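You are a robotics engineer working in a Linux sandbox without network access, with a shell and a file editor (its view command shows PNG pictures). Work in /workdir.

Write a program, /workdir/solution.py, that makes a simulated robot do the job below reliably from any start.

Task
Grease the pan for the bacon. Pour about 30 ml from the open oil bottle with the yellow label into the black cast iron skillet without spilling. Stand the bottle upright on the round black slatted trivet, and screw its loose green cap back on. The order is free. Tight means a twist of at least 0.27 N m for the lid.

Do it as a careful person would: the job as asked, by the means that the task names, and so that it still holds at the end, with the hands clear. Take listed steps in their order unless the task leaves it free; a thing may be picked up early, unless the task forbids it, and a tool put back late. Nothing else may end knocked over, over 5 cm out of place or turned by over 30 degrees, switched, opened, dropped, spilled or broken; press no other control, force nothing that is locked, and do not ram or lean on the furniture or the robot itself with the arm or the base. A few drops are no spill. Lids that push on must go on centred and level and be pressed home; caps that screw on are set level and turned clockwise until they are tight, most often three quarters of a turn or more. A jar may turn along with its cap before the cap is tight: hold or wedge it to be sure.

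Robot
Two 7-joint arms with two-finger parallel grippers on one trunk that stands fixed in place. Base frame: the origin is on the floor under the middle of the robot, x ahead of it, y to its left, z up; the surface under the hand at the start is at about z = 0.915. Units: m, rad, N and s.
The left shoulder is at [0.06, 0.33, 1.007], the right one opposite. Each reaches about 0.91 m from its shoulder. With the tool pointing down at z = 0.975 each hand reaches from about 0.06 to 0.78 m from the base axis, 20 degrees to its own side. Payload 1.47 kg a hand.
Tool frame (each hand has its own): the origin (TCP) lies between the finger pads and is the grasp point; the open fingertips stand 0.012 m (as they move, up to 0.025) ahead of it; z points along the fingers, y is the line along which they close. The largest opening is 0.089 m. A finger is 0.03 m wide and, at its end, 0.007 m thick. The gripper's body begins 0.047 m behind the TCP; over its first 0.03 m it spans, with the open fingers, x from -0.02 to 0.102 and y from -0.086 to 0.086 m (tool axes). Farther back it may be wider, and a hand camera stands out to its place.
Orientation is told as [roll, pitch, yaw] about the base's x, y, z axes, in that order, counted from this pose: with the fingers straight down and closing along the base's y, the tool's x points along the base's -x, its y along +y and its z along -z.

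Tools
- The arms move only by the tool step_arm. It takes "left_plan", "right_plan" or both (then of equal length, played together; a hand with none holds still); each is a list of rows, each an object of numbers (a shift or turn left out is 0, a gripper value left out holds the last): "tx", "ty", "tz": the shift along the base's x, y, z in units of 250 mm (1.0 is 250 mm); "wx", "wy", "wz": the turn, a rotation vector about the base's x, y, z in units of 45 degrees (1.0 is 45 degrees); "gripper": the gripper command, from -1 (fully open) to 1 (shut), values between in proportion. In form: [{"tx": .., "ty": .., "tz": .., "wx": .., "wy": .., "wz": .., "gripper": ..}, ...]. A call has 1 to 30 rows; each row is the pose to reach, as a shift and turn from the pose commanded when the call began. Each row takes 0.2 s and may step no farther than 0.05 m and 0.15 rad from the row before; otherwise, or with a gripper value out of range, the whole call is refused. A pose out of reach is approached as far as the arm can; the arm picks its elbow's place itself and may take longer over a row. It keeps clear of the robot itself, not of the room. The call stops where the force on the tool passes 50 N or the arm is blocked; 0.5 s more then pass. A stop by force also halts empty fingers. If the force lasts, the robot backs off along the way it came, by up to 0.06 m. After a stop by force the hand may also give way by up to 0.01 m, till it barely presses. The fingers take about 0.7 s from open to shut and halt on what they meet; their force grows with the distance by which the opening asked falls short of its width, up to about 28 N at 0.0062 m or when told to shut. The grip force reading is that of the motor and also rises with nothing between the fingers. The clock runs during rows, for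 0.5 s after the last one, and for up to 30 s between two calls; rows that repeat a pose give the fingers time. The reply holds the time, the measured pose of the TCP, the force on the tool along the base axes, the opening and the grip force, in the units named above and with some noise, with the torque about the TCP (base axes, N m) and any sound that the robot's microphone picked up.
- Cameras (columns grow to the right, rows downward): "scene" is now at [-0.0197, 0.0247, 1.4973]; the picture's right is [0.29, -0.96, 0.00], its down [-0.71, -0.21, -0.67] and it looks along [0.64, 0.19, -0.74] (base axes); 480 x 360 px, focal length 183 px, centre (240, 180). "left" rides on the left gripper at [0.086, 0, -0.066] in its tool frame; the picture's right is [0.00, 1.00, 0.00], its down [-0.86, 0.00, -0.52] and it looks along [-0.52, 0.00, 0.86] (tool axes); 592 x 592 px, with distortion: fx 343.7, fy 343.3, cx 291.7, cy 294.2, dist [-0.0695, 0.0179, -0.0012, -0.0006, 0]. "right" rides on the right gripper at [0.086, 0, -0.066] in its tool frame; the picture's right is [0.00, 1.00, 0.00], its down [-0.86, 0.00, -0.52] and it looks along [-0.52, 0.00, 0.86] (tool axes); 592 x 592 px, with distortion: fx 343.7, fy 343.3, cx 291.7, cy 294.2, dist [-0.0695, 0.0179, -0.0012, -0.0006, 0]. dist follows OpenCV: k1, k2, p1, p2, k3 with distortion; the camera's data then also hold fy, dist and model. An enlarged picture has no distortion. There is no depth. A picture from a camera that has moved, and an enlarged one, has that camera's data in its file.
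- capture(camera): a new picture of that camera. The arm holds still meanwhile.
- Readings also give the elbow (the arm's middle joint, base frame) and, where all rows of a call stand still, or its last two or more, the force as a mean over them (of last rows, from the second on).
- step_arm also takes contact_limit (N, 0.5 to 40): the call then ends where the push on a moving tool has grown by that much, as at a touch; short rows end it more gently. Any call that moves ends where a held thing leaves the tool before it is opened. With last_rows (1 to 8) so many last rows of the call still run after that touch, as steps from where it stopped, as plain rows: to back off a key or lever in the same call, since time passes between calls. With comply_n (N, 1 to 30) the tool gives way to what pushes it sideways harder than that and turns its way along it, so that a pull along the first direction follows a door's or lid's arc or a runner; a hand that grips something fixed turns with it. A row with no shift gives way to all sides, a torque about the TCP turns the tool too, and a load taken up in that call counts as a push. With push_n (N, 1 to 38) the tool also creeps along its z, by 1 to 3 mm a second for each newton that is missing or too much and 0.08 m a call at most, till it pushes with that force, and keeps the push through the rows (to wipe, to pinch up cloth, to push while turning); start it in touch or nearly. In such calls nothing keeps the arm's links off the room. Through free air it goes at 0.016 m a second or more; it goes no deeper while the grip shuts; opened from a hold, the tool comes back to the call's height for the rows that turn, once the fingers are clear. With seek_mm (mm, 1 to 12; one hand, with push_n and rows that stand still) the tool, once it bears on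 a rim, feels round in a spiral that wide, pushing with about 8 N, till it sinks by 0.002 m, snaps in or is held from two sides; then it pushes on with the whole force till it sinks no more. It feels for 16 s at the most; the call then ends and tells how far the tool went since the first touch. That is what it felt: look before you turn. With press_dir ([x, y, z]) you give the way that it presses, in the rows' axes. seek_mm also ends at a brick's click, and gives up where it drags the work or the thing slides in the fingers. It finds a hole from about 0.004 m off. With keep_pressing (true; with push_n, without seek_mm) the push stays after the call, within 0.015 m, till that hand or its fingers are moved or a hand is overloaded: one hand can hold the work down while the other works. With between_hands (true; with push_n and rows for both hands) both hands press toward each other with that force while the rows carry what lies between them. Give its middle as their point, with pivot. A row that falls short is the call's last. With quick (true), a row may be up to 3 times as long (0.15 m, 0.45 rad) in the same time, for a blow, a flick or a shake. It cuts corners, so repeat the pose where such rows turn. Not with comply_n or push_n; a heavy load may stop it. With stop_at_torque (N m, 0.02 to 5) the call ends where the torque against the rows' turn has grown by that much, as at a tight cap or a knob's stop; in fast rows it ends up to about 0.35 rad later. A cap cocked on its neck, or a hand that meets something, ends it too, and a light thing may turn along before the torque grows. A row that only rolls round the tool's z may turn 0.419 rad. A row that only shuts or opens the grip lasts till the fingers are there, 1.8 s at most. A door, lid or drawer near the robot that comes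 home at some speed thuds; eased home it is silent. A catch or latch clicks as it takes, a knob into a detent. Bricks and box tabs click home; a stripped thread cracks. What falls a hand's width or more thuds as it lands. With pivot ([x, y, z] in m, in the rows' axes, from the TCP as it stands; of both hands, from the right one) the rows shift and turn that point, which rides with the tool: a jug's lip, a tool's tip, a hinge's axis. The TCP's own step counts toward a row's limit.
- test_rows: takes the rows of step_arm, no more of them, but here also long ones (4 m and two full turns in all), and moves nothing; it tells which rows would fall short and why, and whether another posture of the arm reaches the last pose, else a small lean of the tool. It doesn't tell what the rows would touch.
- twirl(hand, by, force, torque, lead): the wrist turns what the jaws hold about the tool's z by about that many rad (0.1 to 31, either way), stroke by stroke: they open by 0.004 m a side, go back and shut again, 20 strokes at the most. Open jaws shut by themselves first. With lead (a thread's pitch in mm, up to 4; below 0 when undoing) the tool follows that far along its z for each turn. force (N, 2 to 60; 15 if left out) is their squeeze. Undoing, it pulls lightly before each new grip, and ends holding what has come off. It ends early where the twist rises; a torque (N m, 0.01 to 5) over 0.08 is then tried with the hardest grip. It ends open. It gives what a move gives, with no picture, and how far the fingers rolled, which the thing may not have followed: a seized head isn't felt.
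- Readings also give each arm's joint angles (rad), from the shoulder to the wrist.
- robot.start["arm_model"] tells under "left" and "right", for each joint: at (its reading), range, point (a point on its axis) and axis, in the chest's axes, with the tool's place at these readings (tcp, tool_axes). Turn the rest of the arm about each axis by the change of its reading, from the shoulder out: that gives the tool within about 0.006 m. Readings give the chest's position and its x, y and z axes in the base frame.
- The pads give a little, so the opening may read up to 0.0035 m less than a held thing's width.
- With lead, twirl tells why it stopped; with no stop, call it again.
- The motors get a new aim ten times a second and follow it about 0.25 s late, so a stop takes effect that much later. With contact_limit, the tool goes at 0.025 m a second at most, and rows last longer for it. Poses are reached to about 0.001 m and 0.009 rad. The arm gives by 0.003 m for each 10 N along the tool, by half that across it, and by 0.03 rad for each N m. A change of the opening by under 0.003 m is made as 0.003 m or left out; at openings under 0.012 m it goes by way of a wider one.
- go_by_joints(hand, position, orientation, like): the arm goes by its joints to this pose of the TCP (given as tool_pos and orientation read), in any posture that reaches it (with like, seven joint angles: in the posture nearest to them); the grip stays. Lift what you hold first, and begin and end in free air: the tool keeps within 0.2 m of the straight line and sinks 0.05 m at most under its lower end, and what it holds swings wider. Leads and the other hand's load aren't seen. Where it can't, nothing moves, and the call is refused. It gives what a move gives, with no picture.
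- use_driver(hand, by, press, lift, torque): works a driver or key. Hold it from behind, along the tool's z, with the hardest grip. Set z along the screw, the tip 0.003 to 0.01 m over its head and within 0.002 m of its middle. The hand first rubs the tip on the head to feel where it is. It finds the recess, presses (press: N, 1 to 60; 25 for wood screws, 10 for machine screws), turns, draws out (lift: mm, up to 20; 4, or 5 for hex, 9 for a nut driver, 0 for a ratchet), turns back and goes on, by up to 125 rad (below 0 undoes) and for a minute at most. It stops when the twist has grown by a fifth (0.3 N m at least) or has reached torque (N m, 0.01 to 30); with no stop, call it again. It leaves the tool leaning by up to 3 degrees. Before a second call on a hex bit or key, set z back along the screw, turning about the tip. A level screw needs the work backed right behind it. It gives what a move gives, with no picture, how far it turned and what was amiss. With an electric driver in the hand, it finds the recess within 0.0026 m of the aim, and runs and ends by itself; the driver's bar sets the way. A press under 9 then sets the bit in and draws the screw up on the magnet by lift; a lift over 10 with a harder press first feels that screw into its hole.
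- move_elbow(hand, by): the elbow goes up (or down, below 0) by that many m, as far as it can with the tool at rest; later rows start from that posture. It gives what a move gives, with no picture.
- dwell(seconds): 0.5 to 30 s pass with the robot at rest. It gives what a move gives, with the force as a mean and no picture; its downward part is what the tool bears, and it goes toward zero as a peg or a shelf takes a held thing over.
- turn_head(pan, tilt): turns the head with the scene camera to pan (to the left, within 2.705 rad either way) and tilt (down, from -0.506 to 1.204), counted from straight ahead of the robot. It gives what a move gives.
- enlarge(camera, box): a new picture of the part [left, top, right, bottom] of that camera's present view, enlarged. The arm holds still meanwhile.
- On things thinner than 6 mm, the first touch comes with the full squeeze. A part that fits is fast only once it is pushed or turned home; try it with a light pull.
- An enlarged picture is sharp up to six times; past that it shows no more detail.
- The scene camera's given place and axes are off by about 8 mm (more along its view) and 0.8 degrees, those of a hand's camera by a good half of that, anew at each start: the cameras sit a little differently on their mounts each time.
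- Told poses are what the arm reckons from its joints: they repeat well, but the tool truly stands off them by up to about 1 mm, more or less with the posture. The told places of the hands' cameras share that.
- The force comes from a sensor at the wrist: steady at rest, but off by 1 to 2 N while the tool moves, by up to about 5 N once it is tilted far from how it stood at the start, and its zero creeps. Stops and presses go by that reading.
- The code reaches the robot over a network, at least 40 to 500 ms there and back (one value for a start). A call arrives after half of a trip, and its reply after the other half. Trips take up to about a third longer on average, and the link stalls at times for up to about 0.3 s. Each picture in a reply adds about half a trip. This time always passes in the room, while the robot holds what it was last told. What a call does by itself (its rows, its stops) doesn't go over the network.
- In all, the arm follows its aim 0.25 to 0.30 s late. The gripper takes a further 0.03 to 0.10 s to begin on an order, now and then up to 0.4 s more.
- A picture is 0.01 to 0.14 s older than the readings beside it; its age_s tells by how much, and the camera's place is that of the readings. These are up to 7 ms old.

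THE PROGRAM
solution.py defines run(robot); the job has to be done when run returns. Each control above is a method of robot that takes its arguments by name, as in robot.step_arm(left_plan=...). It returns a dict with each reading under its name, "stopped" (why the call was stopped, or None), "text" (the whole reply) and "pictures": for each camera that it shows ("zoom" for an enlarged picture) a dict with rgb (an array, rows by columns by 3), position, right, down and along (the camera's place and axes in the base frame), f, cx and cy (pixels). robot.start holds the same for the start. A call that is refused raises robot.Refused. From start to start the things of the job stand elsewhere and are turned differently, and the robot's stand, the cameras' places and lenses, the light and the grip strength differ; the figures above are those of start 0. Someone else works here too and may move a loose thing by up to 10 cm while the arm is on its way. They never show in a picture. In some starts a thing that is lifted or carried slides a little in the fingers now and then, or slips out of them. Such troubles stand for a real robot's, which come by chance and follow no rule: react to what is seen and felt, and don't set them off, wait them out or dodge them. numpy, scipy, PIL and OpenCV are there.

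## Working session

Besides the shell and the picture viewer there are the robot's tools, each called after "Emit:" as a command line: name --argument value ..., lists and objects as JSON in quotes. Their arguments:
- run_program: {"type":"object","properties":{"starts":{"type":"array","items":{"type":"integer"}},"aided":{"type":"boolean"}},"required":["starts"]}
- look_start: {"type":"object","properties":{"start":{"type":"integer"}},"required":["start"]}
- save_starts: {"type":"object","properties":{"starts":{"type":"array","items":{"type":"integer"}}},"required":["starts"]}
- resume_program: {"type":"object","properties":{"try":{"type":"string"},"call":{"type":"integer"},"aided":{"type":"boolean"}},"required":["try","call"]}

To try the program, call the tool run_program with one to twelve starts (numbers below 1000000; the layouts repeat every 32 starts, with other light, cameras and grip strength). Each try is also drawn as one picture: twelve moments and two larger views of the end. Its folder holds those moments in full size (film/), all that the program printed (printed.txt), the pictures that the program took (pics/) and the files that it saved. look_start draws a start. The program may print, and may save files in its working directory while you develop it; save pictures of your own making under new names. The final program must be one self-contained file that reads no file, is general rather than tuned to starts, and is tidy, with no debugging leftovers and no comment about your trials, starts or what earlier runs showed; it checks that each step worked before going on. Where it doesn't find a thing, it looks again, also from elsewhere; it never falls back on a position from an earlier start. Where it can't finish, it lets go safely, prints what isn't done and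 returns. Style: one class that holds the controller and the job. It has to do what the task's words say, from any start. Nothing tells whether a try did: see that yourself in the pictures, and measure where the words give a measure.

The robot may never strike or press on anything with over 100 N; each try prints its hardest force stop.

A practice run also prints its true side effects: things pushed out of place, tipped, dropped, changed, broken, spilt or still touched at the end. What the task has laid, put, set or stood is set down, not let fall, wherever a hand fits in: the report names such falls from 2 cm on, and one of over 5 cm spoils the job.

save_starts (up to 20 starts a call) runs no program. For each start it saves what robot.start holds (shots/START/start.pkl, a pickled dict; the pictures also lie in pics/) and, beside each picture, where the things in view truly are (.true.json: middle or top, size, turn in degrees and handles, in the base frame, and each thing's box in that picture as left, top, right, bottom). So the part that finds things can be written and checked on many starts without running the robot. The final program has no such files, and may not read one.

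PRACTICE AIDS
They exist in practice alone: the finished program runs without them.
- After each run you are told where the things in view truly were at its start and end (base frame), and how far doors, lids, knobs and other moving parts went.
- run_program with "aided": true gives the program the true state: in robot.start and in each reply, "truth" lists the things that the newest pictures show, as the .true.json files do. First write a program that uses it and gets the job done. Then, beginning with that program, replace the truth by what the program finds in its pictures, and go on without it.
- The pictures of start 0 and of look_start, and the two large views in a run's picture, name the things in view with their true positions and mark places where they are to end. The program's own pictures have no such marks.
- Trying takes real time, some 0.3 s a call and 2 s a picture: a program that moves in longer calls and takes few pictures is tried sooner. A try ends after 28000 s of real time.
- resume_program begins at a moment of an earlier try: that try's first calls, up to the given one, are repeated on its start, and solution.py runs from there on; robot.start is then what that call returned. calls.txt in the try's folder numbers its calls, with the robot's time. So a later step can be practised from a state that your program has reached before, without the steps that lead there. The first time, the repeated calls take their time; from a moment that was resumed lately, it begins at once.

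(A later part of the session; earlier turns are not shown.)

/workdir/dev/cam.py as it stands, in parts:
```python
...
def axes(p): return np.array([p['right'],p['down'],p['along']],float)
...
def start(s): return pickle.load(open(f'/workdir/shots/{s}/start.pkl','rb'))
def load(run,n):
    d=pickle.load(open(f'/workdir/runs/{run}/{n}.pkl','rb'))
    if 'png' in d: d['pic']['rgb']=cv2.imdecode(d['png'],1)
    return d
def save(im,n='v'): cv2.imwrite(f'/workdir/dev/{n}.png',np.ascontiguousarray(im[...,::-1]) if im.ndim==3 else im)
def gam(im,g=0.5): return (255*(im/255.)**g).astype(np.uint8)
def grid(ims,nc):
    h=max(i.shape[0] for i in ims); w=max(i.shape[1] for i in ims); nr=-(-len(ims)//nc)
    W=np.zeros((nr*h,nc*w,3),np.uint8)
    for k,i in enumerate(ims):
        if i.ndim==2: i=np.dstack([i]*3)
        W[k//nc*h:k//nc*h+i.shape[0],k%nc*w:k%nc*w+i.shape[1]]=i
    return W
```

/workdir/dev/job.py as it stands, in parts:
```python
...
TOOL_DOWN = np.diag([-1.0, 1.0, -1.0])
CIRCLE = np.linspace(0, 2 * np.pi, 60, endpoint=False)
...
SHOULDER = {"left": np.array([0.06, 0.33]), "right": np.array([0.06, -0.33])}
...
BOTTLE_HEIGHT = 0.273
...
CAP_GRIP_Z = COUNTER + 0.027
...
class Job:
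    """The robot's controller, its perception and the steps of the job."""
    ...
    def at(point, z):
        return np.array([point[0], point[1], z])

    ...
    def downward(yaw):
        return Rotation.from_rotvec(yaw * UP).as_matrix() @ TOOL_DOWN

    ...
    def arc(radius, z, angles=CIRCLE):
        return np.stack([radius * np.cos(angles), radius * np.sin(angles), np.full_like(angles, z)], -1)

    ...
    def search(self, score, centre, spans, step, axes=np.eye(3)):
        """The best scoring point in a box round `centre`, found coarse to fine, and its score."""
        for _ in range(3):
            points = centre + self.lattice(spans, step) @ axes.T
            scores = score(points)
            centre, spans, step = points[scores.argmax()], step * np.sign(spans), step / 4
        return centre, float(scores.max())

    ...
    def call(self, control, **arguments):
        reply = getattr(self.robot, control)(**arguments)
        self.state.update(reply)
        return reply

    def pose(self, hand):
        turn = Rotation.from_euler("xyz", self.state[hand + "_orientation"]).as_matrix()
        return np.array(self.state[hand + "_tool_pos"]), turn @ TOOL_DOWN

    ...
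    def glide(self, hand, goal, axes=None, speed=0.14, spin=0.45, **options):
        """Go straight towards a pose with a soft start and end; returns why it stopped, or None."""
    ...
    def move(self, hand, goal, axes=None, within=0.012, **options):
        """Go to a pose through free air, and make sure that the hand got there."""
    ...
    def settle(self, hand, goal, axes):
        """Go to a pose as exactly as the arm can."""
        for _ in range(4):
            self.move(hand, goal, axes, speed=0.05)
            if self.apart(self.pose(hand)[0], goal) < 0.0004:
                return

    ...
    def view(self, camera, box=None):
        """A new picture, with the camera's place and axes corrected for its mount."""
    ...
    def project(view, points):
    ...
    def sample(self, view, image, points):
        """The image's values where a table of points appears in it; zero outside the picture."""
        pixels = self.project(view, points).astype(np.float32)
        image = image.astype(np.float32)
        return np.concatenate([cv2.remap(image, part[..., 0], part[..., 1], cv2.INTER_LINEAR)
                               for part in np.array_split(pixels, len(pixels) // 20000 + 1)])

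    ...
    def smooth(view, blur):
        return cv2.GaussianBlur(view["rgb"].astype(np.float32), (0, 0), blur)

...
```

```bash
cd /workdir; sed -n 312,595p dev/job.py
```

```text
    # ---------------------------------------------------------------- perception

    def fit_green(self, view, shape, centre, spans, axes=np.eye(3), step=0.002):
        """The middle of a green cylinder along `axes`' z in a box round `centre`, or None."""
        radius, half, closed = shape
        blur = max(0.7, 0.0005 * view["f"] / np.linalg.norm(centre - view["eye"]))
        red, green, blue = np.log(self.smooth(view, blur) + 12).transpose(2, 0, 1)
        image = np.clip(green - np.maximum(red, blue), 0, 0.5)

        def match(points):
            eye = (view["eye"] - points.mean(0)) @ axes
            up, front = np.sign(eye[2]), np.arctan2(eye[1], eye[0]) + np.linspace(-1.65, 1.65, 21)
            inside = [self.arc(radius, z, front) for z in (-half, 0.0, half)]
            outside = [self.arc(radius + 0.004, -up * (half + 0.004), front)]
            if closed:
                inside.append(self.arc(radius, up * half, front + np.pi))
                outside.append(self.arc(radius + 0.004, up * (half + 0.004), front + np.pi))
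            else:
                outside.append(self.arc(radius - 0.004, up * (half + 0.005), front))
            on, off = (self.sample(view, image, points[:, None] + np.concatenate(arcs) @ axes.T).mean(1)
                       for arcs in (inside, outside))
            return on - off

        point, score = self.search(match, centre, spans, step, axes)
        return point if score > (0.14 if closed else 0.09) else None

    def neck_model(self):
        """What is green on the bottle's neck, and the height of its middle over the foot."""
        return (CAPPED_NECK, RING_HEIGHT + 0.01) if self.capped else (RING, RING_HEIGHT)

    def fit_neck(self, view, near, reach, surface=COUNTER):
        shape, height = self.neck_model()
        return self.fit_green(view, shape, self.at(near, surface + height), [reach, reach, 0])

    def bottle_candidates(self, view):
        """Places on the counter with amber oil under and over a bright label, best first."""
        colours = self.balanced(view)
        red, _, blue = np.log(colours + 0.06).transpose(2, 0, 1)
        amber = np.clip(3 * (red - blue) - 0.2, 0, 1) * (colours.mean(2) < 0.7)
        label = np.clip(4 * (colours[..., 1] - 0.35), 0, 1)
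        counter = np.clip(4 * (colours[..., 2] - 0.4), 0, 1)
        places = [0.47, 0.05, COUNTER] + self.lattice([0.32, 0.55, 0], 0.005)
        towards = view["eye"] - places
        front = np.arctan2(towards[:, 1], towards[:, 0])[:, None] + np.linspace(-1, 1, 7)

        def band(image, radius, heights):
            return np.mean([self.sample(view, image, places[:, None] + self.arc(radius, z, front)).mean(1)
                            for z in heights], axis=0)

        scores = (band(counter, 0.05, [0.0]) * band(amber, 0.036, [0.012, 0.022, 0.032])
                  * band(label, 0.037, [0.06, 0.08, 0.1, 0.115]) * band(amber, 0.036, [0.14, 0.15]))
        candidates = []
        while len(candidates) < 3 and scores.max() > 0.1:
            candidates.append(places[scores.argmax()])
            scores[np.linalg.norm(places - candidates[-1], axis=1) < 0.06] = 0
        return candidates

    def see_neck(self, near, surface=COUNTER):
        """The standing bottle's neck as the head sees it near a place, or None; and the picture."""
        view = self.close_up("scene", self.at(near, surface + RING_HEIGHT), 0.07)
        return self.fit_neck(view, near, 0.04, surface), view

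    def find_bottle(self):
        for view in self.views():
            for place in self.bottle_candidates(view):
                neck, _ = self.see_neck(place)
                if neck is not None:
                    return neck
        raise RuntimeError("no standing oil bottle was found")

    def find_cap(self):
        for view in self.views():
            cap = self.fit_green(view, CAP, np.array([0.44, 0.0, COUNTER + CAP_HEIGHT / 2]), [0.3, 0.5, 0], step=0.005)
            if cap is not None:
                return cap
        raise RuntimeError("the cap was not found")

    def fit_trivet(self, view, centre, spans, least):
        """The middle of a dark disc of the trivet's size on the bright counter, or None."""
        dark = np.clip(5 * (0.6 - self.balanced(view).mean(2)), 0, 1)
        slats = np.concatenate([self.arc(share * TRIVET_RADIUS, 0.0, CIRCLE[::2]) for share in (0.35, 0.65, 0.9)])

        def match(points):
            rim, beside, inside = (self.sample(view, dark, points[:, None] + part) for part in
                                   (self.arc(TRIVET_RADIUS - 0.005, 0.0), self.arc(TRIVET_RADIUS + 0.011, 0.0), slats))
            return (rim * (1 - beside)).mean(1) * inside.mean(1)

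        point, score = self.search(match, self.at(centre, TRIVET_TOP - 0.005), spans, 0.008)
        return point if score > least else None

    def find_trivet(self):
        for view in self.views():
            trivet = self.fit_trivet(view, [0.47, -0.1], [0.3, 0.55, 0], 0.55)
            if trivet is not None:
                self.trivet = trivet
                return trivet
        raise RuntimeError("the trivet was not found")

    def fit_pan(self, view, centre, reach, least):
        """The skillet's middle from the faint edges of its rim and of its floor, or None."""
        image = np.log(self.smooth(view, 1.2).mean(2) + 10)
        gx, gy = cv2.Sobel(image, cv2.CV_32F, 1, 0) / 8, cv2.Sobel(image, cv2.CV_32F, 0, 1) / 8
        field = np.dstack([gx * gx - gy * gy, 2 * gx * gy]) / (gx * gx + gy * gy + 1e-4)[..., None]
        field = cv2.GaussianBlur(field, (0, 0), 1.2)

        def match(points):
            total = 0.0
            for (radius, z), share in ((PAN_RIM, 0.6), (PAN_FLOOR, 0.4)):
                circle = points[:, None] + self.arc(radius, z)
                pixels = self.project(view, circle)
                tangent = np.roll(pixels, 1, axis=1) - np.roll(pixels, -1, axis=1)
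                tx, ty = (tangent / (np.linalg.norm(tangent, axis=2, keepdims=True) + 1e-9)).transpose(2, 0, 1)
                seen = self.sample(view, field, circle)
                total = total + share * (seen[..., 0] * (ty * ty - tx * tx) - 2 * seen[..., 1] * tx * ty).mean(1)
            return total

        point, score = self.search(match, self.at(centre, 0.0), [reach, reach, 0], 0.003)
        return self.at(point, PAN_FLOOR[1]) if score > least else None

    def find_pan(self):
        for middle in ([0.8, -0.08], [0.8, 0.08], [0.8, -0.24], [0.95, -0.08]):
            pan = self.fit_pan(self.close_up("scene", self.at(middle, 0.95), 0.22), middle, 0.24, 0.22)
            if pan is not None:
                return pan
        raise RuntimeError("the skillet was not found")

    def find_free_spot(self):
        """A place of bare counter, well away from its edge and other things, that both hands reach."""
        for view in self.views():
            places = [0.44, 0.1, COUNTER] + self.lattice([0.3, 0.3, 0], 0.005)
            bare = self.sample(view, self.balanced(view).min(2), places.reshape(121, 121, 3)) > 0.45
            room = 0.005 * cv2.distanceTransform(np.pad(bare, 1).astype(np.uint8), cv2.DIST_L2, 5)[1:-1, 1:-1].ravel()
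            usable = (room > 0.07) & (np.linalg.norm(places[:, :2] - SHOULDER["left"], axis=1) < 0.46)
            if usable.any():
                merit = np.minimum(room, 0.12) - 0.3 * np.linalg.norm(places[:, :2] - [0.41, 0.1], axis=1)
                return places[np.where(usable, merit, -np.inf).argmax()]
        raise RuntimeError("no free place was found to cap the bottle")

    # ---------------------------------------------------------------- the bottle

    def reach_bottle(self):
        """Bring the open right hand round the bottle; False if the bottle was not where it was seen."""
        self.rise("right", 1.32)
        seen = self.find_bottle()
        axes = self.sideways(self.heading(seen))
        self.move("right", self.at(seen, 1.32) - 0.13 * axes[:, 2], axes, within=0.04)
        self.move("right", self.at(seen, 1.2) - 0.12 * axes[:, 2], axes)
        view, mount = self.view("right"), self.mount["right"]
        neck = self.fit_neck(view, seen, 0.05)
        if neck is None:
            return False
        stand_off = self.at(neck, COUNTER + GRIP_HEIGHT) - 0.085 * axes[:, 2]
        if self.glide("right", stand_off, axes, speed=0.04, contact_limit=6):
            return False
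        # Down here the fingers stand out against the counter, which gives the best calibration.
        self.view("right")
        view["eye"] = view["eye"] + axes @ (self.mount["right"] - mount)
        neck = self.fit_neck(view, neck, 0.015)
        if neck is None:
            return False
        self.settle("right", self.at(neck, COUNTER + GRIP_HEIGHT) - 0.07 * axes[:, 2], axes)
        again, head_view = self.see_neck(seen)
        if again is None or self.apart(again, seen) > 0.003:
            self.move("right", stand_off, axes)
            return False
        self.calibrate_head(head_view, again, neck)
        goal = self.at(neck, COUNTER + GRIP_HEIGHT) - 0.002 * axes[:, 2]
        stopped = self.glide("right", goal, axes, speed=0.04, contact_limit=5)
        again, _ = self.see_neck(neck)
        if stopped or again is None or self.apart(again, self.pose("right")[0]) > 0.015:
            self.move("right", stand_off, axes, speed=0.05)
            return False
        return True

    def shut_on_bottle(self):
        self.tare = self.load("right")
        self.bottle_held = 0.06 < self.grip("right", 0.0) < 0.085
        self.neck_in_hand = np.array([self.neck_model()[1] - GRIP_HEIGHT, 0.0, 0.002])
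        return self.bottle_held

    def release_bottle(self):
        """Open the right hand and draw it back from the bottle."""
        self.grip("right", FULL_OPENING)
        self.bottle_held = False
        position, axes = self.pose("right")
        back = self.at(axes[:, 2], 0.0)
        self.move("right", position - 0.09 * back, speed=0.06, within=0.03)

    def foot_under_hand(self):
        return self.neck_model()[1] - np.linalg.norm(self.neck_in_hand)

    def check_hold(self, camera="scene"):
        """Feel that the bottle hangs in the hand, and see how far it has slid in the fingers."""
        weight = self.load("right") - self.tare
        if self.state["right_width"] < 0.06 or weight < 2.5:
            return False
        position, axes = self.pose("right")
        expected = position + axes @ (self.neck_in_hand - [0.015, 0, 0])
        for reach in (0.08, 0.13):
            view = self.close_up(camera, expected, reach)
            neck = self.fit_green(view, self.neck_model()[0], expected, [0, reach - 0.04, reach - 0.04], axes[:, [1, 2, 0]])
            if neck is not None:
                self.neck_in_hand = (neck - position) @ axes
                break
        return True

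    def lift_bottle(self, surface):
        """Lift the gripped bottle to carrying height; where it slides, set it down and grip anew."""
        for _ in range(4):
            self.glide("right", self.at(self.pose("right")[0], CARRY_Z), speed=0.06)
            if not self.check_hold():
                if self.state["right_width"] > 0.06:
                    self.release_bottle()
                else:
                    self.release_bottle()
                return False
            if self.foot_under_hand() < GRIP_HEIGHT + 0.012:
                self.bottle_weight = self.load("right") - self.tare
                return True
            self.set_down(surface)
            if not self.grip_anew(surface):
                return False
        return True

    def take_bottle(self):
        for _ in range(8):
            if not self.reach_bottle():
                continue
            if not self.shut_on_bottle():
                self.release_bottle()
            elif self.lift_bottle(COUNTER):
                return
        raise RuntimeError("the bottle could not be picked up")

    def carry(self, place, yaw=None):
        """Carry the upright bottle over a place."""
        axes = self.sideways(self.heading(place) if yaw is None else yaw)
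        self.move("right", self.at(place, CARRY_Z + max(0.0, self.foot_under_hand() - GRIP_HEIGHT)), axes, speed=0.12)
        if not self.check_hold():
            self.bottle_held = False
            raise RuntimeError("the bottle slipped out of the hand on the way")

    def set_down(self, surface):
        """Lower the bottle, plumb, until the surface under it bears it."""
        position, axes = self.pose("right")
        lean = np.arctan2(self.neck_in_hand[2], self.neck_in_hand[0])
        axes = self.sideways(np.arctan2(axes[1, 2], axes[0, 2]), pitch=lean if abs(lean) > 0.06 else 0.0)
        touch = self.at(position, surface + self.foot_under_hand())
        if position[2] > touch[2] + 0.05:
            self.move("right", touch + 0.04 * UP, axes, speed=0.08)
        for _ in range(3):
            self.glide("right", touch - 0.02 * UP, axes, speed=0.02, contact_limit=5)
            if self.pose("right")[0][2] < touch[2] + 0.03 and self.bears(axes):
                return
        raise RuntimeError("the bottle found no footing")

    def bears(self, axes):
        """Lower the hand by hairs until the bottle's weight is off it; False if it stays on."""
        for _ in range(5):
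            if self.load("right") - self.tare < 2.0:
                return True
            self.rows("right", [(-0.001 * UP, np.zeros(3))] * 2)
        return False

    def grip_anew(self, surface):
        """Let the bottle stand by itself for a moment, then hold it again at the proper height."""
        self.grip("right", FULL_OPENING)
        self.bottle_held = False
        position, axes = self.pose("right")
        axes = self.sideways(np.arctan2(axes[1, 2], axes[0, 2]))
        neck, _ = self.see_neck(position, surface)
        ahead = 0.0 if neck is None else np.clip((neck - position) @ axes[:, 2] - 0.002, -0.02, 0.02)
        goal = self.at(position, surface + GRIP_HEIGHT) + (ahead if abs(ahead) > 0.005 else 0.0) * axes[:, 2]
        self.move("right", goal, axes, speed=0.04)
        if not self.shut_on_bottle():
            self.release_bottle()
        return self.bottle_held

    def put_on_trivet(self):
        """Carry the bottle to where the trivet now is and lower it until it stands there."""
        self.find_trivet()
        for _ in range(4):
            self.carry(self.trivet)
```

```bash
cd /workdir; cat runs/019_start1/trace.txt; cat runs/019_start1/printed.txt
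```

```text
   1.5   change_posture (left,(0.28,0.42,1.34),<arr>,(0,-0.4,0,1.4,0,2,-2)) -> None
   1.5  park_left () -> None
   6.8  change_posture (right,(0.44,-0.26,1.32),<arr>,(-0.5,-0.4,0,2.1,1.4,1.6,-1.9)) -> None
   6.8 get_ready () -> None
   8.2  TRUE bottle [0.449, 0.186, 1.051] 30.0 0 
   8.2  TRUE skillet [0.796, -0.078, 0.954] -179.0 0 
   8.2  TRUE mill [0.45, 0.45, 1.005] -90.0 0 
   8.2  TRUE trivet [0.439, -0.178, 0.924] 178.0 0 
   8.2    search (fit_pan) -> ([0.8469, -0.0804, 0.0],0.4327)
   8.2   fit_pan (<view 2>,(0.8,-0.08),0.24,0.22) -> [0.8469, -0.0804, 0.928]
   8.2  find_pan () -> [0.8469, -0.0804, 0.928]
   8.2     bottle_candidates (<view 3>) -> ([0.455, 0.185, 0.915],[0.16, 0.475, 0.915],[0.585, 0.2, 0.915])
   8.2      search (fit_green) -> ([0.4522, 0.1816, 1.1695],0.3512)
   8.2     fit_green (<view 4>,(0.0177,0.001,False),[0.455, 0.185, 1.1695],(0.04,0.04,0)) -> [0.4522, 0.1816, 1.1695]
   8.2    find_bottle () -> [0.4522, 0.1816, 1.1695]
  16.6    search (calibrate_hand_camera) -> ([0.0058, -0.0041, 0.0047],69.12)
  16.6    TRUE lid [0.41, 0.02, 0.924] -90.0 0 
  16.6     search (fit_green) -> ([0.4484, 0.1879, 1.1695],0.205)
  16.6    fit_green (<view 5>,(0.0177,0.001,False),[0.4522, 0.1816, 1.1695],(0.05,0.05,0)) -> [0.4484, 0.1879, 1.1695]
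  26.0    search (calibrate_hand_camera) -> ([0.0064, -0.0039, 0.0046],98.7)
  26.0     search (fit_green) -> ([0.4486, 0.1886, 1.1695],0.2081)
  26.0    fit_green (<view 5>,(0.0177,0.001,False),[0.4484, 0.1879, 1.1695],(0.015,0.015,0)) -> [0.4486, 0.1886, 1.1695]
  28.0     search (fit_green) -> ([0.4525, 0.1817, 1.1695],0.3551)
  28.0    fit_green (<view 7>,(0.0177,0.001,False),[0.4522, 0.1816, 1.1695],(0.04,0.04,0)) -> [0.4525, 0.1817, 1.1695]
  28.0    calibrate_head (<view 7>,[0.4525, 0.1817, 1.1695],[0.4486, 0.1886, 1.1695]) -> None
  32.3     search (fit_green) -> ([0.4485, 0.1886, 1.1695],0.3473)
  32.3    fit_green (<view 8>,(0.0177,0.001,False),[0.4486, 0.1886, 1.1695],(0.04,0.04,0)) -> [0.4485, 0.1886, 1.1695]
  32.3   reach_bottle () -> True
  34.1    load (right) -> 0.65
  36.0    grip (right,0) -> 0.0771
  36.0   shut_on_bottle () -> True
  40.3     load (right) -> 6.96
  40.3     TRUE bottle [0.449, 0.188, 1.18] 31.0 0 in hand [0.0308, 0.0003, 0.0012]
  40.3      search (fit_green) -> ([0.4492, 0.1904, 1.2977],0.3339)
  40.3     fit_green (<view 9>,(0.0177,0.001,False),[0.4489, 0.1886, 1.2837],(0,0.04,0.04),<arr>) -> [0.4492, 0.1904, 1.2977]
  40.3    check_hold () -> True
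  42.1    load (right) -> 6.95
  42.1   lift_bottle (0.915) -> True
  42.1  take_bottle () -> None
  47.1    load (right) -> 6.97
  47.1    TRUE bottle [0.692, -0.021, 1.181] 18.0 1 in hand [0.0307, -0.0005, 0.0009]
  47.1     search (fit_green) -> ([0.6946, -0.0154, 1.2953],0.3707)
  47.1    fit_green (<view 10>,(0.0177,0.001,False),[0.6935, -0.0181, 1.2838],(0,0.04,0.04),<arr>) -> [0.6946, -0.0154, 1.2953]
  47.1   check_hold () -> True
  47.1  carry ([0.692, -0.0223, 1.11],1.187) -> None
  50.4   change_posture (left,(0.52,0.42,1.33),<arr>,(0,-0.2,0,1.8,1.4,1.4,-1.7)) -> None
  53.8   search (calibrate_hand_camera) -> ([-0.0007, 0.0021, 0.003],122.8)
  53.8    search (fit_pan) -> ([0.8454, -0.0749, 0.0],0.7646)
  53.8   fit_pan (<view 12>,[0.8469, -0.0804, 0.928],0.08,0.38) -> [0.8454, -0.0749, 0.928]
  53.8  watch_pan ([0.8469, -0.0804, 0.928]) -> [0.8454, -0.0749, 0.928]
  63.6    load (right) -> 7.03
  63.6    search (calibrate_hand_camera) -> ([-0.0007, 0.002, 0.003],122.2)
  63.6    TRUE bottle [0.721, -0.032, 1.117] 54.0 78 in hand [0.031, 0.0, 0.001]
  63.6     search (fit_green) -> ([0.8252, -0.0715, 1.1413],0.3119)
  63.6    fit_green (<view 14>,(0.0177,0.001,False),[0.8128, -0.063, 1.1381],(0,0.04,0.04),<arr>) -> [0.8252, -0.0715, 1.1413]
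  63.6   check_hold (left) -> True
  63.6   search (calibrate_hand_camera) -> ([-0.0007, 0.0021, 0.003],123.9)
  63.6    search (fit_pan) -> ([0.8448, -0.0734, 0.0],0.7279)
  63.6   fit_pan (<view 16>,[0.8454, -0.0749, 0.928],0.12,0.36) -> [0.8448, -0.0734, 0.928]
  63.6  aim ([0.8454, -0.0749, 0.928],1.187) -> [0.8448, -0.0734, 0.928]
  63.6   search (calibrate_hand_camera) -> ([-0.0007, 0.002, 0.003],123.9)
  69.3   load (right,1) -> 6.96
  72.0   dose (0,1) -> None
  73.8   load (right,1) -> 7.12
  73.8   search (calibrate_hand_camera) -> ([-0.0007, 0.0021, 0.0031],124.1)
  73.8   puddle_ml (<arr>,<arr>) -> 0
  77.7   dose (0.01745,1) -> None
  79.5   load (right,1) -> 6.91
  79.5   search (calibrate_hand_camera) -> ([-0.0007, 0.0021, 0.0031],124.1)
  79.5   TRUE bottle [0.721, -0.031, 1.116] 55.0 79 in hand [0.031, 0.0006, 0.0014]
  79.5   puddle_ml (<arr>,<arr>) -> 0
  83.3   dose (0.01745,1) -> None
  85.2   load (right,1) -> 6.87
  85.2   search (calibrate_hand_camera) -> ([-0.0007, 0.0022, 0.0031],125.9)
  85.2   puddle_ml (<arr>,<arr>) -> 0
  89.0   dose (0.01745,1) -> None
  90.8   load (right,1) -> 6.87
  90.8   search (calibrate_hand_camera) -> ([-0.0007, 0.0021, 0.0031],126)
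  90.8   TRUE bottle [0.721, -0.032, 1.116] 57.0 81 in hand [0.0309, -0.0003, 0.0011]
  90.8   puddle_ml (<arr>,<arr>) -> 0
  94.7   dose (0.01745,1) -> None
  96.5   load (right,1) -> 6.82
  96.5   search (calibrate_hand_camera) -> ([-0.0007, 0.0021, 0.0031],126)
  96.5   TRUE bottle [0.721, -0.031, 1.115] 58.0 82 in hand [0.0308, 0.0006, 0.0014]
  96.5   puddle_ml (<arr>,<arr>) -> 2.721
 101.3   dose (0.001105,2) -> None
 103.2   load (right,1) -> 6.75
 103.2   search (calibrate_hand_camera) -> ([-0.0007, 0.002, 0.003],125.9)
 103.2   TRUE bottle [0.721, -0.031, 1.115] 58.0 81 in hand [0.0308, 0.0003, 0.0017]
 103.2   puddle_ml (<arr>,<arr>) -> 7.66
 108.0   dose (0.002005,2) -> None
 109.8   load (right,1) -> 6.84
 109.8   search (calibrate_hand_camera) -> ([-0.0007, 0.0022, 0.0031],125.8)
 109.8   TRUE bottle [0.721, -0.032, 1.115] 59.0 82 in hand [0.0315, 0.0001, 0.0013]
 109.8   puddle_ml (<arr>,<arr>) -> 11.28
 114.7   dose (0.001469,2) -> None
 116.5   load (right,1) -> 6.86
 116.5   search (calibrate_hand_camera) -> ([-0.0006, 0.0021, 0.0031],126.3)
 116.5   puddle_ml (<arr>,<arr>) -> 15.03
 121.4   dose (0.001522,2) -> None
 123.2   load (right,1) -> 6.82
 123.2   search (calibrate_hand_camera) -> ([-0.0007, 0.0021, 0.0031],126.2)
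 123.2   puddle_ml (<arr>,<arr>) -> 20.49
 128.3   dose (0.002215,2) -> None
 130.1   load (right,1) -> 6.79
 130.1   search (calibrate_hand_camera) -> ([-0.0007, 0.0022, 0.003],126.3)
 130.1   puddle_ml (<arr>,<arr>) -> 25.85
 134.4   dose (0.002178,1.331) -> None
 136.2   load (right,1) -> 6.82
 136.2   search (calibrate_hand_camera) -> ([-0.0007, 0.002, 0.003],126.2)
 136.2   puddle_ml (<arr>,<arr>) -> 28.27
 139.9   dose (0.0009804,0.7888) -> None
 141.7   load (right,1) -> 6.59
 141.7   search (calibrate_hand_camera) -> ([-0.0006, 0.0021, 0.0031],126.3)
 141.7   puddle_ml (<arr>,<arr>) -> 31.24
 141.7  meter_oil ([0.8448, -0.0734, 0.928],1.653) -> None
 149.6  stand_upright () -> None
 155.8    change_posture (left,(0.28,0.42,1.34),<arr>,(0,-0.4,0,1.4,0,2,-2)) -> None
 155.8   park_left () -> None
 155.8  leave_pan () -> None
 155.8 pour () -> None
 161.8    load (right) -> 6.59
 161.8    TRUE bottle [0.42, -0.36, 1.185] 8.0 1 in hand [0.0304, -0.0002, 0.0012]
 161.8     search (fit_green) -> ([0.424, -0.3538, 1.2989],0.4022)
 161.8    fit_green (<view 43>,(0.0177,0.001,False),[0.4214, -0.3579, 1.2847],(0,0.04,0.04),<arr>) -> [0.424, -0.3538, 1.2989]
 161.8   check_hold () -> True
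 161.8  carry ([0.42, -0.36, 0.0]) -> None
 163.9    grip (left,0.0887) -> 0.0888
 163.9      search (fit_green) -> ([0.4147, 0.0297, 0.924],0.1433)
 163.9     fit_green (<view 44>,(0.0175,0.008,True),[0.44, 0.0, 0.924],(0.3,0.5,0)) -> [0.4147, 0.0297, 0.924]
 163.9    find_cap () -> [0.4147, 0.0297, 0.924]
 169.3    search (calibrate_hand_camera) -> ([-0.0001, 0.0016, 0.0037],141.3)
 169.3     search (fit_green) -> ([0.4138, 0.0214, 0.924],0.2111)
 169.3    fit_green (<view 45>,(0.0175,0.008,True),[0.4147, 0.0297, 0.924],(0.12,0.12,0)) -> [0.4138, 0.0214, 0.924]
 171.9    search (calibrate_hand_camera) -> ([-0.0001, 0.0023, 0.0033],144.9)
 171.9     search (fit_green) -> ([0.4134, 0.0211, 0.924],0.2488)
 171.9    fit_green (<view 46>,(0.0175,0.008,True),[0.4138, 0.0214, 0.924],(0.12,0.12,0)) -> [0.4134, 0.0211, 0.924]
 171.9   reach_cap (<arr>) -> [0.4134, 0.0211, 0.924]
 175.0   grip (left,0.062) -> 0.0621
 179.9   grip (left,0) -> 0.0363
 181.8   grip (left,0.056) -> 0.0564
 189.3   grip (left,0) -> 0.036
 189.3   TRUE lid [0.414, 0.021, 0.924] -89.0 0 in hand [0.0, -0.0003, 0.0189]
 189.3     search (fit_green) -> ([0.4103, 0.0217, 0.9249],0.1961)
 189.3    fit_green (<view 47>,(0.0175,0.008,True),[0.4137, 0.021, 0.9249],(0.016,0.004,0),<arr>) -> [0.4103, 0.0217, 0.9249]
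 189.3   see_cap_in_hand (<view 47>) -> [-0.001, 0.0032, 0.018]
 191.9   TRUE lid [0.413, 0.021, 0.981] -89.0 0 in hand [0.0005, 0.0005, 0.0186]
 191.9      search (fit_green) -> ([0.4098, 0.0228, 0.9816],0.2018)
 191.9     fit_green (<view 48>,(0.0175,0.008,True),[0.4135, 0.0215, 0.9816],(0.016,0.004,0),<arr>) -> [0.4098, 0.0228, 0.9816]
 191.9    see_cap_in_hand (<view 48>) -> [-0.0016, 0.0035, 0.018]
 191.9   cap_sits_well (<view 48>) -> True
 191.9  take_cap () -> None
 199.4  withdraw_left () -> None
 199.4   TRUE lid [0.28, 0.42, 1.281] -89.0 0 in hand [-0.0003, -0.0003, 0.0187]
 199.4  find_free_spot () -> [0.41, 0.1, 0.915]
 206.1    load (right) -> 6.78
 206.1    TRUE bottle [0.411, 0.101, 1.186] 30.0 0 in hand [0.031, 0.0007, 0.001]
 206.1     search (fit_green) -> ([0.4105, 0.1016, 1.3041],0.2732)
 206.1    fit_green (<view 50>,(0.0177,0.001,False),[0.4115, 0.1077, 1.2844],(0,0.04,0.04),<arr>) -> [0.4105, 0.1016, 1.3041]
 206.1   check_hold () -> True
 206.1  carry ([0.41, 0.1, 0.915]) -> None
 211.9   CALL 120 step_arm [0.41, 0.1004, 1.0209] [0.2796, 0.4202, 1.2997] ["stopped in row 12 (right hand): the force on the tool changed by as much as was asked; the commanded pose now lies on the row's line, as far along as the tool got"]
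 213.3    load (right) -> 5.61
 215.8    load (right) -> 1.9
 215.8   bears (<arr>) -> True
 215.8  set_down (0.915) -> None
 218.5   grip (right,0.0887) -> 0.0888
 218.5   TRUE bottle [0.411, 0.101, 1.051] 31.0 0 in hand [0.0302, 0.0009, 0.0012]
 218.5    search (fit_green) -> ([0.4105, 0.103, 1.1695],0.3221)
 218.5   fit_green (<view 51>,(0.0177,0.001,False),[0.4099, 0.1, 1.1695],(0.04,0.04,0)) -> [0.4105, 0.103, 1.1695]
 221.6    load (right) -> 0.62
 223.4    grip (right,0) -> 0.0768
 223.4   shut_on_bottle () -> True
 223.4  grip_anew (0.915) -> True
 228.1   TRUE bottle [0.411, 0.103, 1.052] 31.0 0 in hand [0.0322, -0.0, 0.0028]
 228.1   TRUE lid [0.411, 0.1, 1.226] -89.0 0 in hand [-0.0001, -0.0003, 0.0185]
 228.1    search (fit_green) -> ([0.4087, 0.1043, 1.1695],0.1172)
 228.1   fit_green (<view 52>,(0.0177,0.001,False),[0.4105, 0.1002, 1.1695],(0.025,0.025,0)) -> [0.4087, 0.1043, 1.1695]
 228.1      search (fit_green) -> ([0.4077, 0.1018, 1.2265],0.1958)
 228.1     fit_green (<view 52>,(0.0175,0.008,True),[0.4107, 0.0999, 1.2265],(0.016,0.004,0),<arr>) -> [0.4077, 0.1018, 1.2265]
 228.1    see_cap_in_hand (<view 52>) -> [-0.0023, 0.0027, 0.018]
 228.1   cap_sits_well (<view 52>) -> True
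 233.1   TRUE lid [0.409, 0.105, 1.227] -179.0 1 in hand [-0.0003, 0.0001, 0.019]
 233.1    search (fit_green) -> ([0.4124, 0.104, 1.1695],0.2047)
 233.1   fit_green (<view 53>,(0.0177,0.001,False),[0.4087, 0.1043, 1.1695],(0.025,0.025,0)) -> [0.4124, 0.104, 1.1695]
 233.1      search (fit_green) -> ([0.4098, 0.1071, 1.228],0.2511)
 233.1     fit_green (<view 53>,(0.0175,0.008,True),[0.4088, 0.1048, 1.228],(0.016,0.004,0),<arr>) -> [0.4098, 0.1071, 1.228]
 233.1    see_cap_in_hand (<view 53>) -> [-0.0013, 0.0021, 0.018]
 233.1   cap_sits_well (<view 53>) -> True
 233.1  locate_neck ([0.4105, 0.1002, 1.0198]) -> [0.4104, 0.1023, 0.0]
 239.5   CALL 137 step_arm [0.4105, 0.1001, 1.0198] [0.4103, 0.1021, 1.216] ["stopped in row 6 (left hand): the force on the tool changed by as much as was asked; the commanded pose now lies on the row's line, as far along as the tool got"]
 246.5   CALL 142 step_arm [0.4105, 0.0999, 1.0197] [0.411, 0.1028, 1.2154] ["stopped in row 6 (left hand): the force on the tool changed by as much as was asked; the commanded pose now lies on the row's line, as far along as the tool got"]
 253.2   CALL 146 step_arm [0.4105, 0.1001, 1.0196] [0.411, 0.1029, 1.2042] ["stopped in row 10 (left hand): the force on the tool changed by as much as was asked; the commanded pose now lies on the row's line, as far along as the tool got"]
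 253.2  seat_cap ([0.4104, 0.1023, 0.0]) -> True
 289.1   CALL 147 twirl [0.4104, 0.1003, 1.0196] [0.4107, 0.1027, 1.2014] ['fingers rolled: 4.224', 'strokes: 4', 'stopped: the twist at the wrist rose to the torque asked for']
 289.1  tighten_cap () -> True
 291.2  grip (left,0.0887) -> 0.0885
 296.1 cap_bottle () -> None
 300.5    load (right) -> 6.75
 300.5    TRUE bottle [0.411, 0.102, 1.181] 32.0 0 in hand [0.0314, -0.0002, 0.0016]
 300.5    TRUE lid [0.411, 0.102, 1.312] -84.0 0 
 300.5     search (fit_green) -> ([0.4113, 0.1025, 1.3056],0.2804)
 300.5    fit_green (<view 54>,(0.0175,0.0115,True),[0.4113, 0.1023, 1.2941],(0,0.04,0.04),<arr>) -> [0.4113, 0.1025, 1.3056]
 300.5   check_hold () -> True
 302.3   load (right) -> 6.82
 302.3  lift_bottle (0.915) -> True
 302.3     search (fit_trivet) -> ([0.1775, 0.252, 0.928],0.3413)
 302.3    fit_trivet (<view 55>,(0.47,-0.1),(0.3,0.55,0),0.55) -> None
 304.6     search (fit_trivet) -> ([0.1735, 0.2335, 0.928],0.3042)
 304.6    fit_trivet (<view 56>,(0.47,-0.1),(0.3,0.55,0),0.55) -> None
 307.2     search (fit_trivet) -> ([0.18, 0.127, 0.928],0.3203)
 307.2    fit_trivet (<view 57>,(0.47,-0.1),(0.3,0.55,0),0.55) -> None
 307.2    search (calibrate_hand_camera) -> ([0.0005, 0.0018, 0.0036],140.2)
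 307.2     search (fit_trivet) -> ([0.203, 0.1545, 0.928],0.3665)
 307.2    fit_trivet (<view 58>,(0.47,-0.1),(0.3,0.55,0),0.55) -> None
 307.2     search (fit_trivet) -> ([0.7275, 0.2915, 0.928],0.1742)
 307.2    fit_trivet (<view 59>,(0.47,-0.1),(0.3,0.55,0),0.55) -> None
 311.1     search (fit_trivet) -> ([0.176, 0.2485, 0.928],0.3313)
 311.1    fit_trivet (<view 60>,(0.47,-0.1),(0.3,0.55,0),0.55) -> None
Stopped: the trivet was not found
Poured about 31 ml. Not done: stand the bottle on the trivet
```

```bash
cd /workdir/dev; python -c "
import cam
ims=[cam.load('019_start1','v%03d'%i)['pic']['rgb'] for i in (1,44,49,55,57,60)]
cam.save(cam.grid(ims,3))"
```

```text
(no output)
```

View /workdir/dev/v.png

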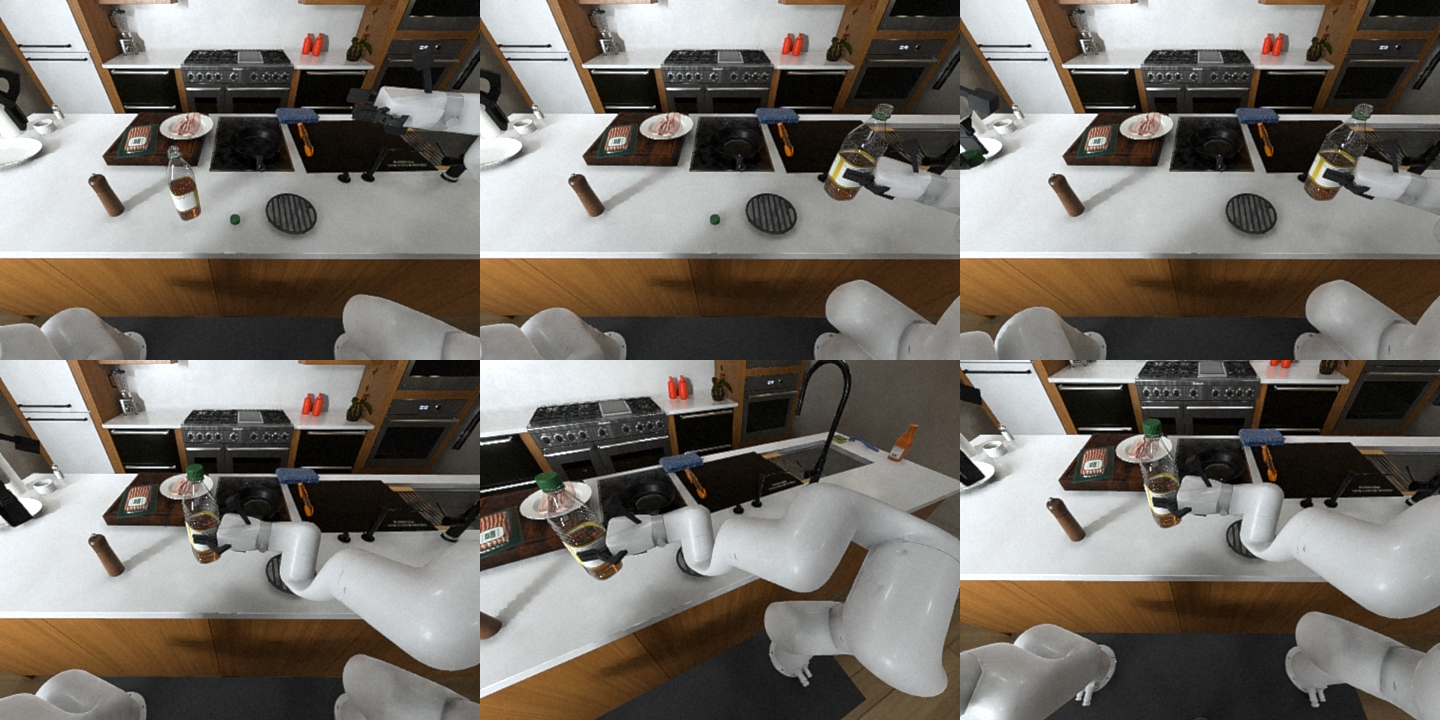

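```bash
cd /workdir/dev; cat > tc.py <<'E'
import cam, numpy as np, cv2
from job import Job, CIRCLE
J=Job.__new__(Job)
ims=[]
for i in (44,45,46,47,52,53):
    d=cam.load('019_start1','v%03d'%i); v=d['pic']
    T=[t for t in d['truth'] if t['name'].endswith('lid')]
    print(i,T)
    c=np.array(T[0]['centre']) if T else np.array([0.41,0.02,0.924])
    uv=J.project(v,c); s=v['f']/np.linalg.norm(c-v['eye'])*0.04
    M=np.array([[200/s,0,200-uv[0]*200/s],[0,200/s,200-uv[1]*200/s]])
    im=cv2.warpAffine(cam.gam(v['rgb'],0.7),M,(400,400),flags=cv2.INTER_CUBIC)
    for z in (-0.009,0.009):
        p=J.project(v,c+J.arc(0.0185,z))@M[:,:2].T+M[:,2]
        for q in p: cv2.circle(im,tuple(np.round(q).astype(int)),1,(255,0,0),-1)
    ims.append(im)
cam.save(cam.grid(ims,3))
E
python tc.py
```

```text
44 [{'name': 'lid', 'centre': [0.41, 0.02, 0.924], 'size': [0.037, 0.037, 0.018], 'yaw': -90.0, 'tilt': 0, 'foot_top_z': [0.915, 0.933]}]
45 [{'name': 'lid', 'centre': [0.41, 0.02, 0.924], 'size': [0.037, 0.037, 0.018], 'yaw': -90.0, 'tilt': 0, 'foot_top_z': [0.915, 0.933]}]
46 [{'name': 'lid', 'centre': [0.41, 0.02, 0.924], 'size': [0.037, 0.037, 0.018], 'yaw': -90.0, 'tilt': 0, 'foot_top_z': [0.915, 0.933]}]
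47 [{'name': 'lid', 'centre': [0.414, 0.021, 0.924], 'size': [0.037, 0.037, 0.018], 'yaw': -89.0, 'tilt': 0, 'foot_top_z': [0.915, 0.933]}]
52 [{'name': 'lid', 'centre': [0.411, 0.1, 1.226], 'size': [0.037, 0.037, 0.018], 'yaw': -89.0, 'tilt': 0, 'foot_top_z': [1.217, 1.235]}]
53 [{'name': 'lid', 'centre': [0.409, 0.105, 1.227], 'size': [0.037, 0.037, 0.018], 'yaw': -179.0, 'tilt': 1, 'foot_top_z': [1.218, 1.237]}]
```

View /workdir/dev/v.png

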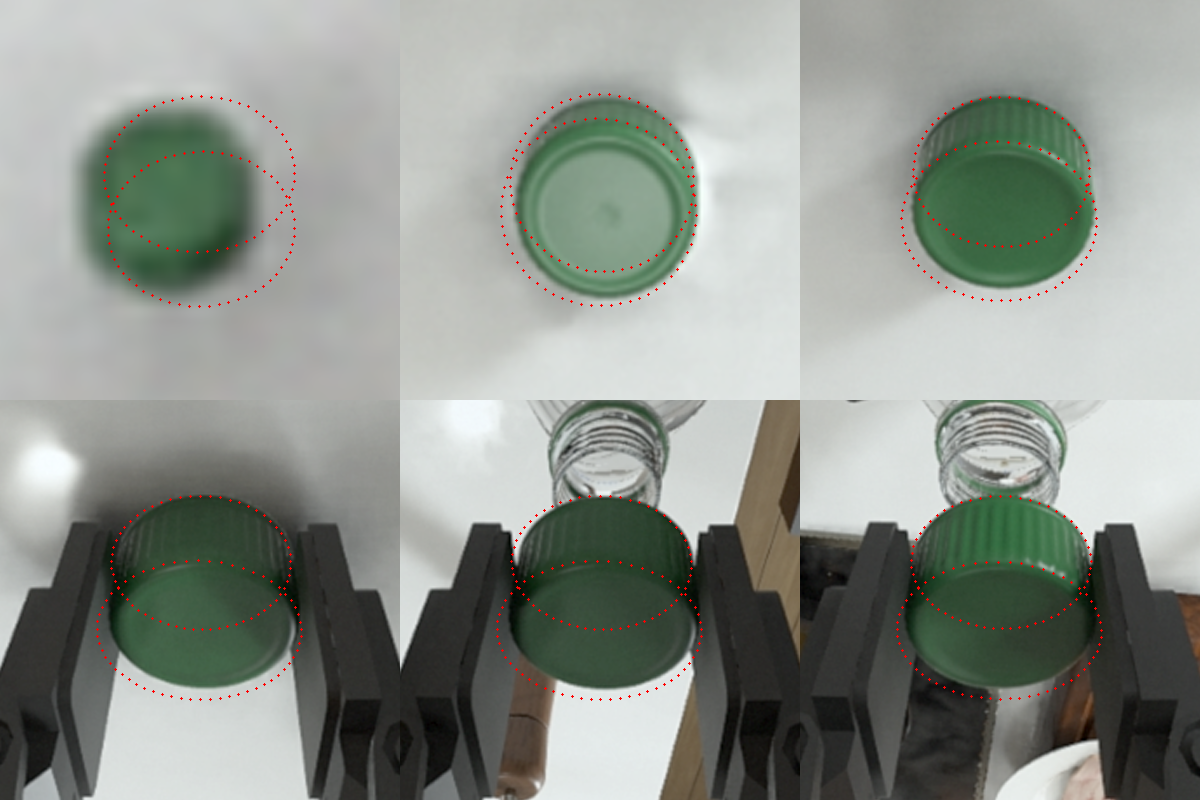

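```bash
cd /workdir/dev; cat > tc2.py <<'E'
import cam, numpy as np, cv2, glob, os, json
from job import Job, CIRCLE, TOOL_DOWN
J=Job.__new__(Job)
def fit(view, shape, centre, spans, axes=np.eye(3), step=0.002, sat=0.2, excl=None):
    radius, half = shape
    pixel = np.linalg.norm(centre - view["eye"]) / view["f"]
    margin = max(0.0015, pixel)
    red, green, blue = np.log(J.smooth(view, 0.7) + 12).transpose(2, 0, 1)
    image = cv2.GaussianBlur(np.clip((green - np.maximum(red, blue)-0.03) / sat, 0, 1), (0,0), 0.6*margin/pixel)
    def match(points):
        eye = (view["eye"] - points.mean(0)) @ axes
        up, front = np.sign(eye[2]), np.arctan2(eye[1], eye[0]) + np.linspace(-1.5, 1.5, 21)
        on, off = (J.sample(view, image, points[:, None] + np.r_[J.arc(radius+m, -up*(half+m), front), J.arc(radius+m, up*(half+m), front+np.pi)] @ axes.T).mean(1) for m in (-margin, margin))
        s=on-off
        if excl is not None: s[np.linalg.norm(points-excl,axis=1)<0.06]=0
        return s
    return J.search(match, centre, spans, step, axes)
def V(p):
    v=dict(p)
    if 'axes' not in v: v['axes']=cam.axes(p); v['eye']=np.array(p['position'])
    return v
if __name__=='__main__':
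  for shape in [(0.0178,0.008),(0.0175,0.0085)]:
    for i in (44,45,46,47,48,52,53):
        d=cam.load('019_start1','v%03d'%i); v=d['pic']
        T=[t for t in d['truth'] if t['name'].endswith('lid')]
        c=np.array(T[0]['centre'])
        p,s=fit(v,shape,c,[0.02,0.02,0]); print(shape,i,(p-c)*1000,round(s,2))
  for r in sorted(glob.glob('../runs/018_start*')):
    d=cam.load(os.path.basename(r),'head'); v=V(d['pic'])
    T=[t for t in d['truth'] if t['name'].endswith('lid')]
    p,s=fit(v,shape,np.array([0.44,0,0.924]),[0.3,0.5,0],step=0.005)
    p2,s2=fit(v,shape,np.array([0.44,0,0.924]),[0.3,0.5,0],step=0.005,excl=p)
    print(r[-8:],(p-T[0]['centre'])*1000 if T else p,round(s,2),p2,round(s2,2))
E
python tc2.py
```

```text
(0.0178, 0.008) 44 [0.  6.5 0. ] 0.76
(0.0178, 0.008) 45 [-0.375  1.375  0.   ] 0.86
(0.0178, 0.008) 46 [-1.75  0.75  0.  ] 0.9
(0.0178, 0.008) 47 [-0.25  -1.875  0.   ] 0.74
(0.0178, 0.008) 48 [ 0. -1.  0.] 0.78
(0.0178, 0.008) 52 [-0.75  -1.625  0.   ] 0.82
(0.0178, 0.008) 53 [-2.    -0.125  0.   ] 0.81
(0.0175, 0.0085) 44 [0.125 6.875 0.   ] 0.77
(0.0175, 0.0085) 45 [-0.375  1.5    0.   ] 0.87
(0.0175, 0.0085) 46 [-1.875  0.75   0.   ] 0.9
(0.0175, 0.0085) 47 [-0.375 -1.875  0.   ] 0.76
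(0.0175, 0.0085) 48 [ 0.    -1.125  0.   ] 0.8
(0.0175, 0.0085) 52 [-0.75 -1.75  0.  ] 0.84
(0.0175, 0.0085) 53 [-2.25  -0.125  0.   ] 0.83
_start14 [ 0.3788 -0.0294  0.924 ] 0.89 [ 0.6569 -0.0572  0.924 ] 0.0
_start16 [0.3131 0.0275 0.924 ] 0.89 [0.7375 0.3753 0.924 ] 0.18
_start23 [0.3628 0.0272 0.924 ] 0.86 [0.7462 0.5062 0.924 ] 0.1
_start26 [0.3062 0.0091 0.924 ] 0.85 [0.7459 0.43   0.924 ] 0.14
_start28 [0.2994 0.0203 0.924 ] 0.81 [0.7078 0.4394 0.924 ] 0.46
_start29 [ 0.3294 -0.0325  0.924 ] 0.82 [0.7447 0.0309 0.924 ] 0.15
8_start3 [0.3709 0.0772 0.924 ] 0.8 [ 0.5475 -0.39    0.924 ] 0.01
_start30 [-9.6875 -1.25    0.    ] 0.79 [0.7203 0.2734 0.924 ] 0.08
8_start6 [0.3656 0.0163 0.924 ] 0.89 [0.5988 0.3322 0.924 ] 0.25
8_start7 [ 0.3631 -0.0278  0.924 ] 0.82 [0.7416 0.5062 0.924 ] 0.2
8_start8 [0.3644 0.0616 0.924 ] 0.88 [0.7462 0.5012 0.924 ] 0.11
8_start9 [0.2972 0.0247 0.924 ] 0.9 [0.6956 0.4409 0.924 ] 0.44
```

```bash
cd /workdir; ls runs/019_start1/pics | wc -l; ls runs/019_start1/pics | head -8; grep -n "" runs/019_start1/calls.txt | sed -n '125,152p' | cut -c1-200; nproc
```

```text
126
000_left.json
000_left.png
000_right.json
000_right.png
000_scene.json
000_scene.png
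006_scene.json
006_scene.png
125:125 218.8 s enlarge
126:126 220.3 s step_arm
127:127 221.6 s dwell
128:128 223.4 s step_arm
129:129 226.9 s step_arm
130:130 228.1 s step_arm
131:131 228.4 s capture
132:132 233.1 s step_arm
133:133 233.4 s capture
134:134 235.1 s step_arm
135:135 236.3 s step_arm
136:136 237.6 s step_arm
137:137 239.5 s step_arm
138:138 240.8 s step_arm
139:139 242.0 s step_arm
140:140 243.3 s step_arm
141:141 244.5 s step_arm
142:142 246.5 s step_arm
143:143 247.8 s step_arm
144:144 249.0 s step_arm
145:145 250.3 s step_arm
146:146 253.2 s step_arm
147:147 289.1 s twirl
148:148 291.2 s step_arm
149:149 292.6 s step_arm
150:150 296.1 s step_arm
151:151 299.1 s step_arm
152:152 300.5 s dwell
2
```

```bash
cd /workdir; cat > dev/x1.py <<'E'

np.set_printoptions(precision=4, suppress=True, linewidth=200)
def run(robot):
    robot.start['pictures']={h:{'rgb':np.zeros((592,592,3))} for h in SHOULDER}
    j=Job(robot); axes=j.downward(0.1); on_rim = CAP_GRIP_Z + BOTTLE_HEIGHT
    N=np.array([0.411,0.103,0])
    o=j.call('dwell',seconds=0.5); print([k for k in o if 'left' in k])
    for dx,dy in [(0,0),(1.5,0),(-1.5,0),(0,1.5),(0,-1.5),(3,0),(-3,0),(0,3),(0,-3)]:
        j.settle('left',j.at(N+[dx/1e3,dy/1e3,0],on_rim+0.005),axes)
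        p0=j.pose('left')[0]
        o=j.call('dwell',seconds=0.5); f0=np.array(o['left_mean force']); t0=np.array(o['left_ft_torque'])
        s='%s start %s'%((dx,dy),np.round((p0-N)[:2]*1e3,1))
        for lim in (4,6):
            j.glide('left',j.at(j.pose('left')[0],on_rim-0.016),speed=0.01,contact_limit=lim)
            o=j.call('dwell',seconds=0.5); p=j.pose('left')[0]
            s+=' | %s z %.4f F %s T %s'%(np.round((p-N)[:2]*1e3,1),p[2],np.round(np.array(o['left_mean force'])-f0,1),np.round(np.array(o['left_ft_torque'])-t0,3))
            if p[2]<on_rim-0.006: break
        print(s)
        j.move('left',j.at(j.pose('left')[0],on_rim+0.005),speed=0.03)
    T=robot.capture(camera='left')['truth']; print([t for t in T if t['name'][-3:] in('lid','tle')], j.pose('left')[0])
E
cat dev/job.py dev/x1.py > solution.py
```

```text
(no output)
```

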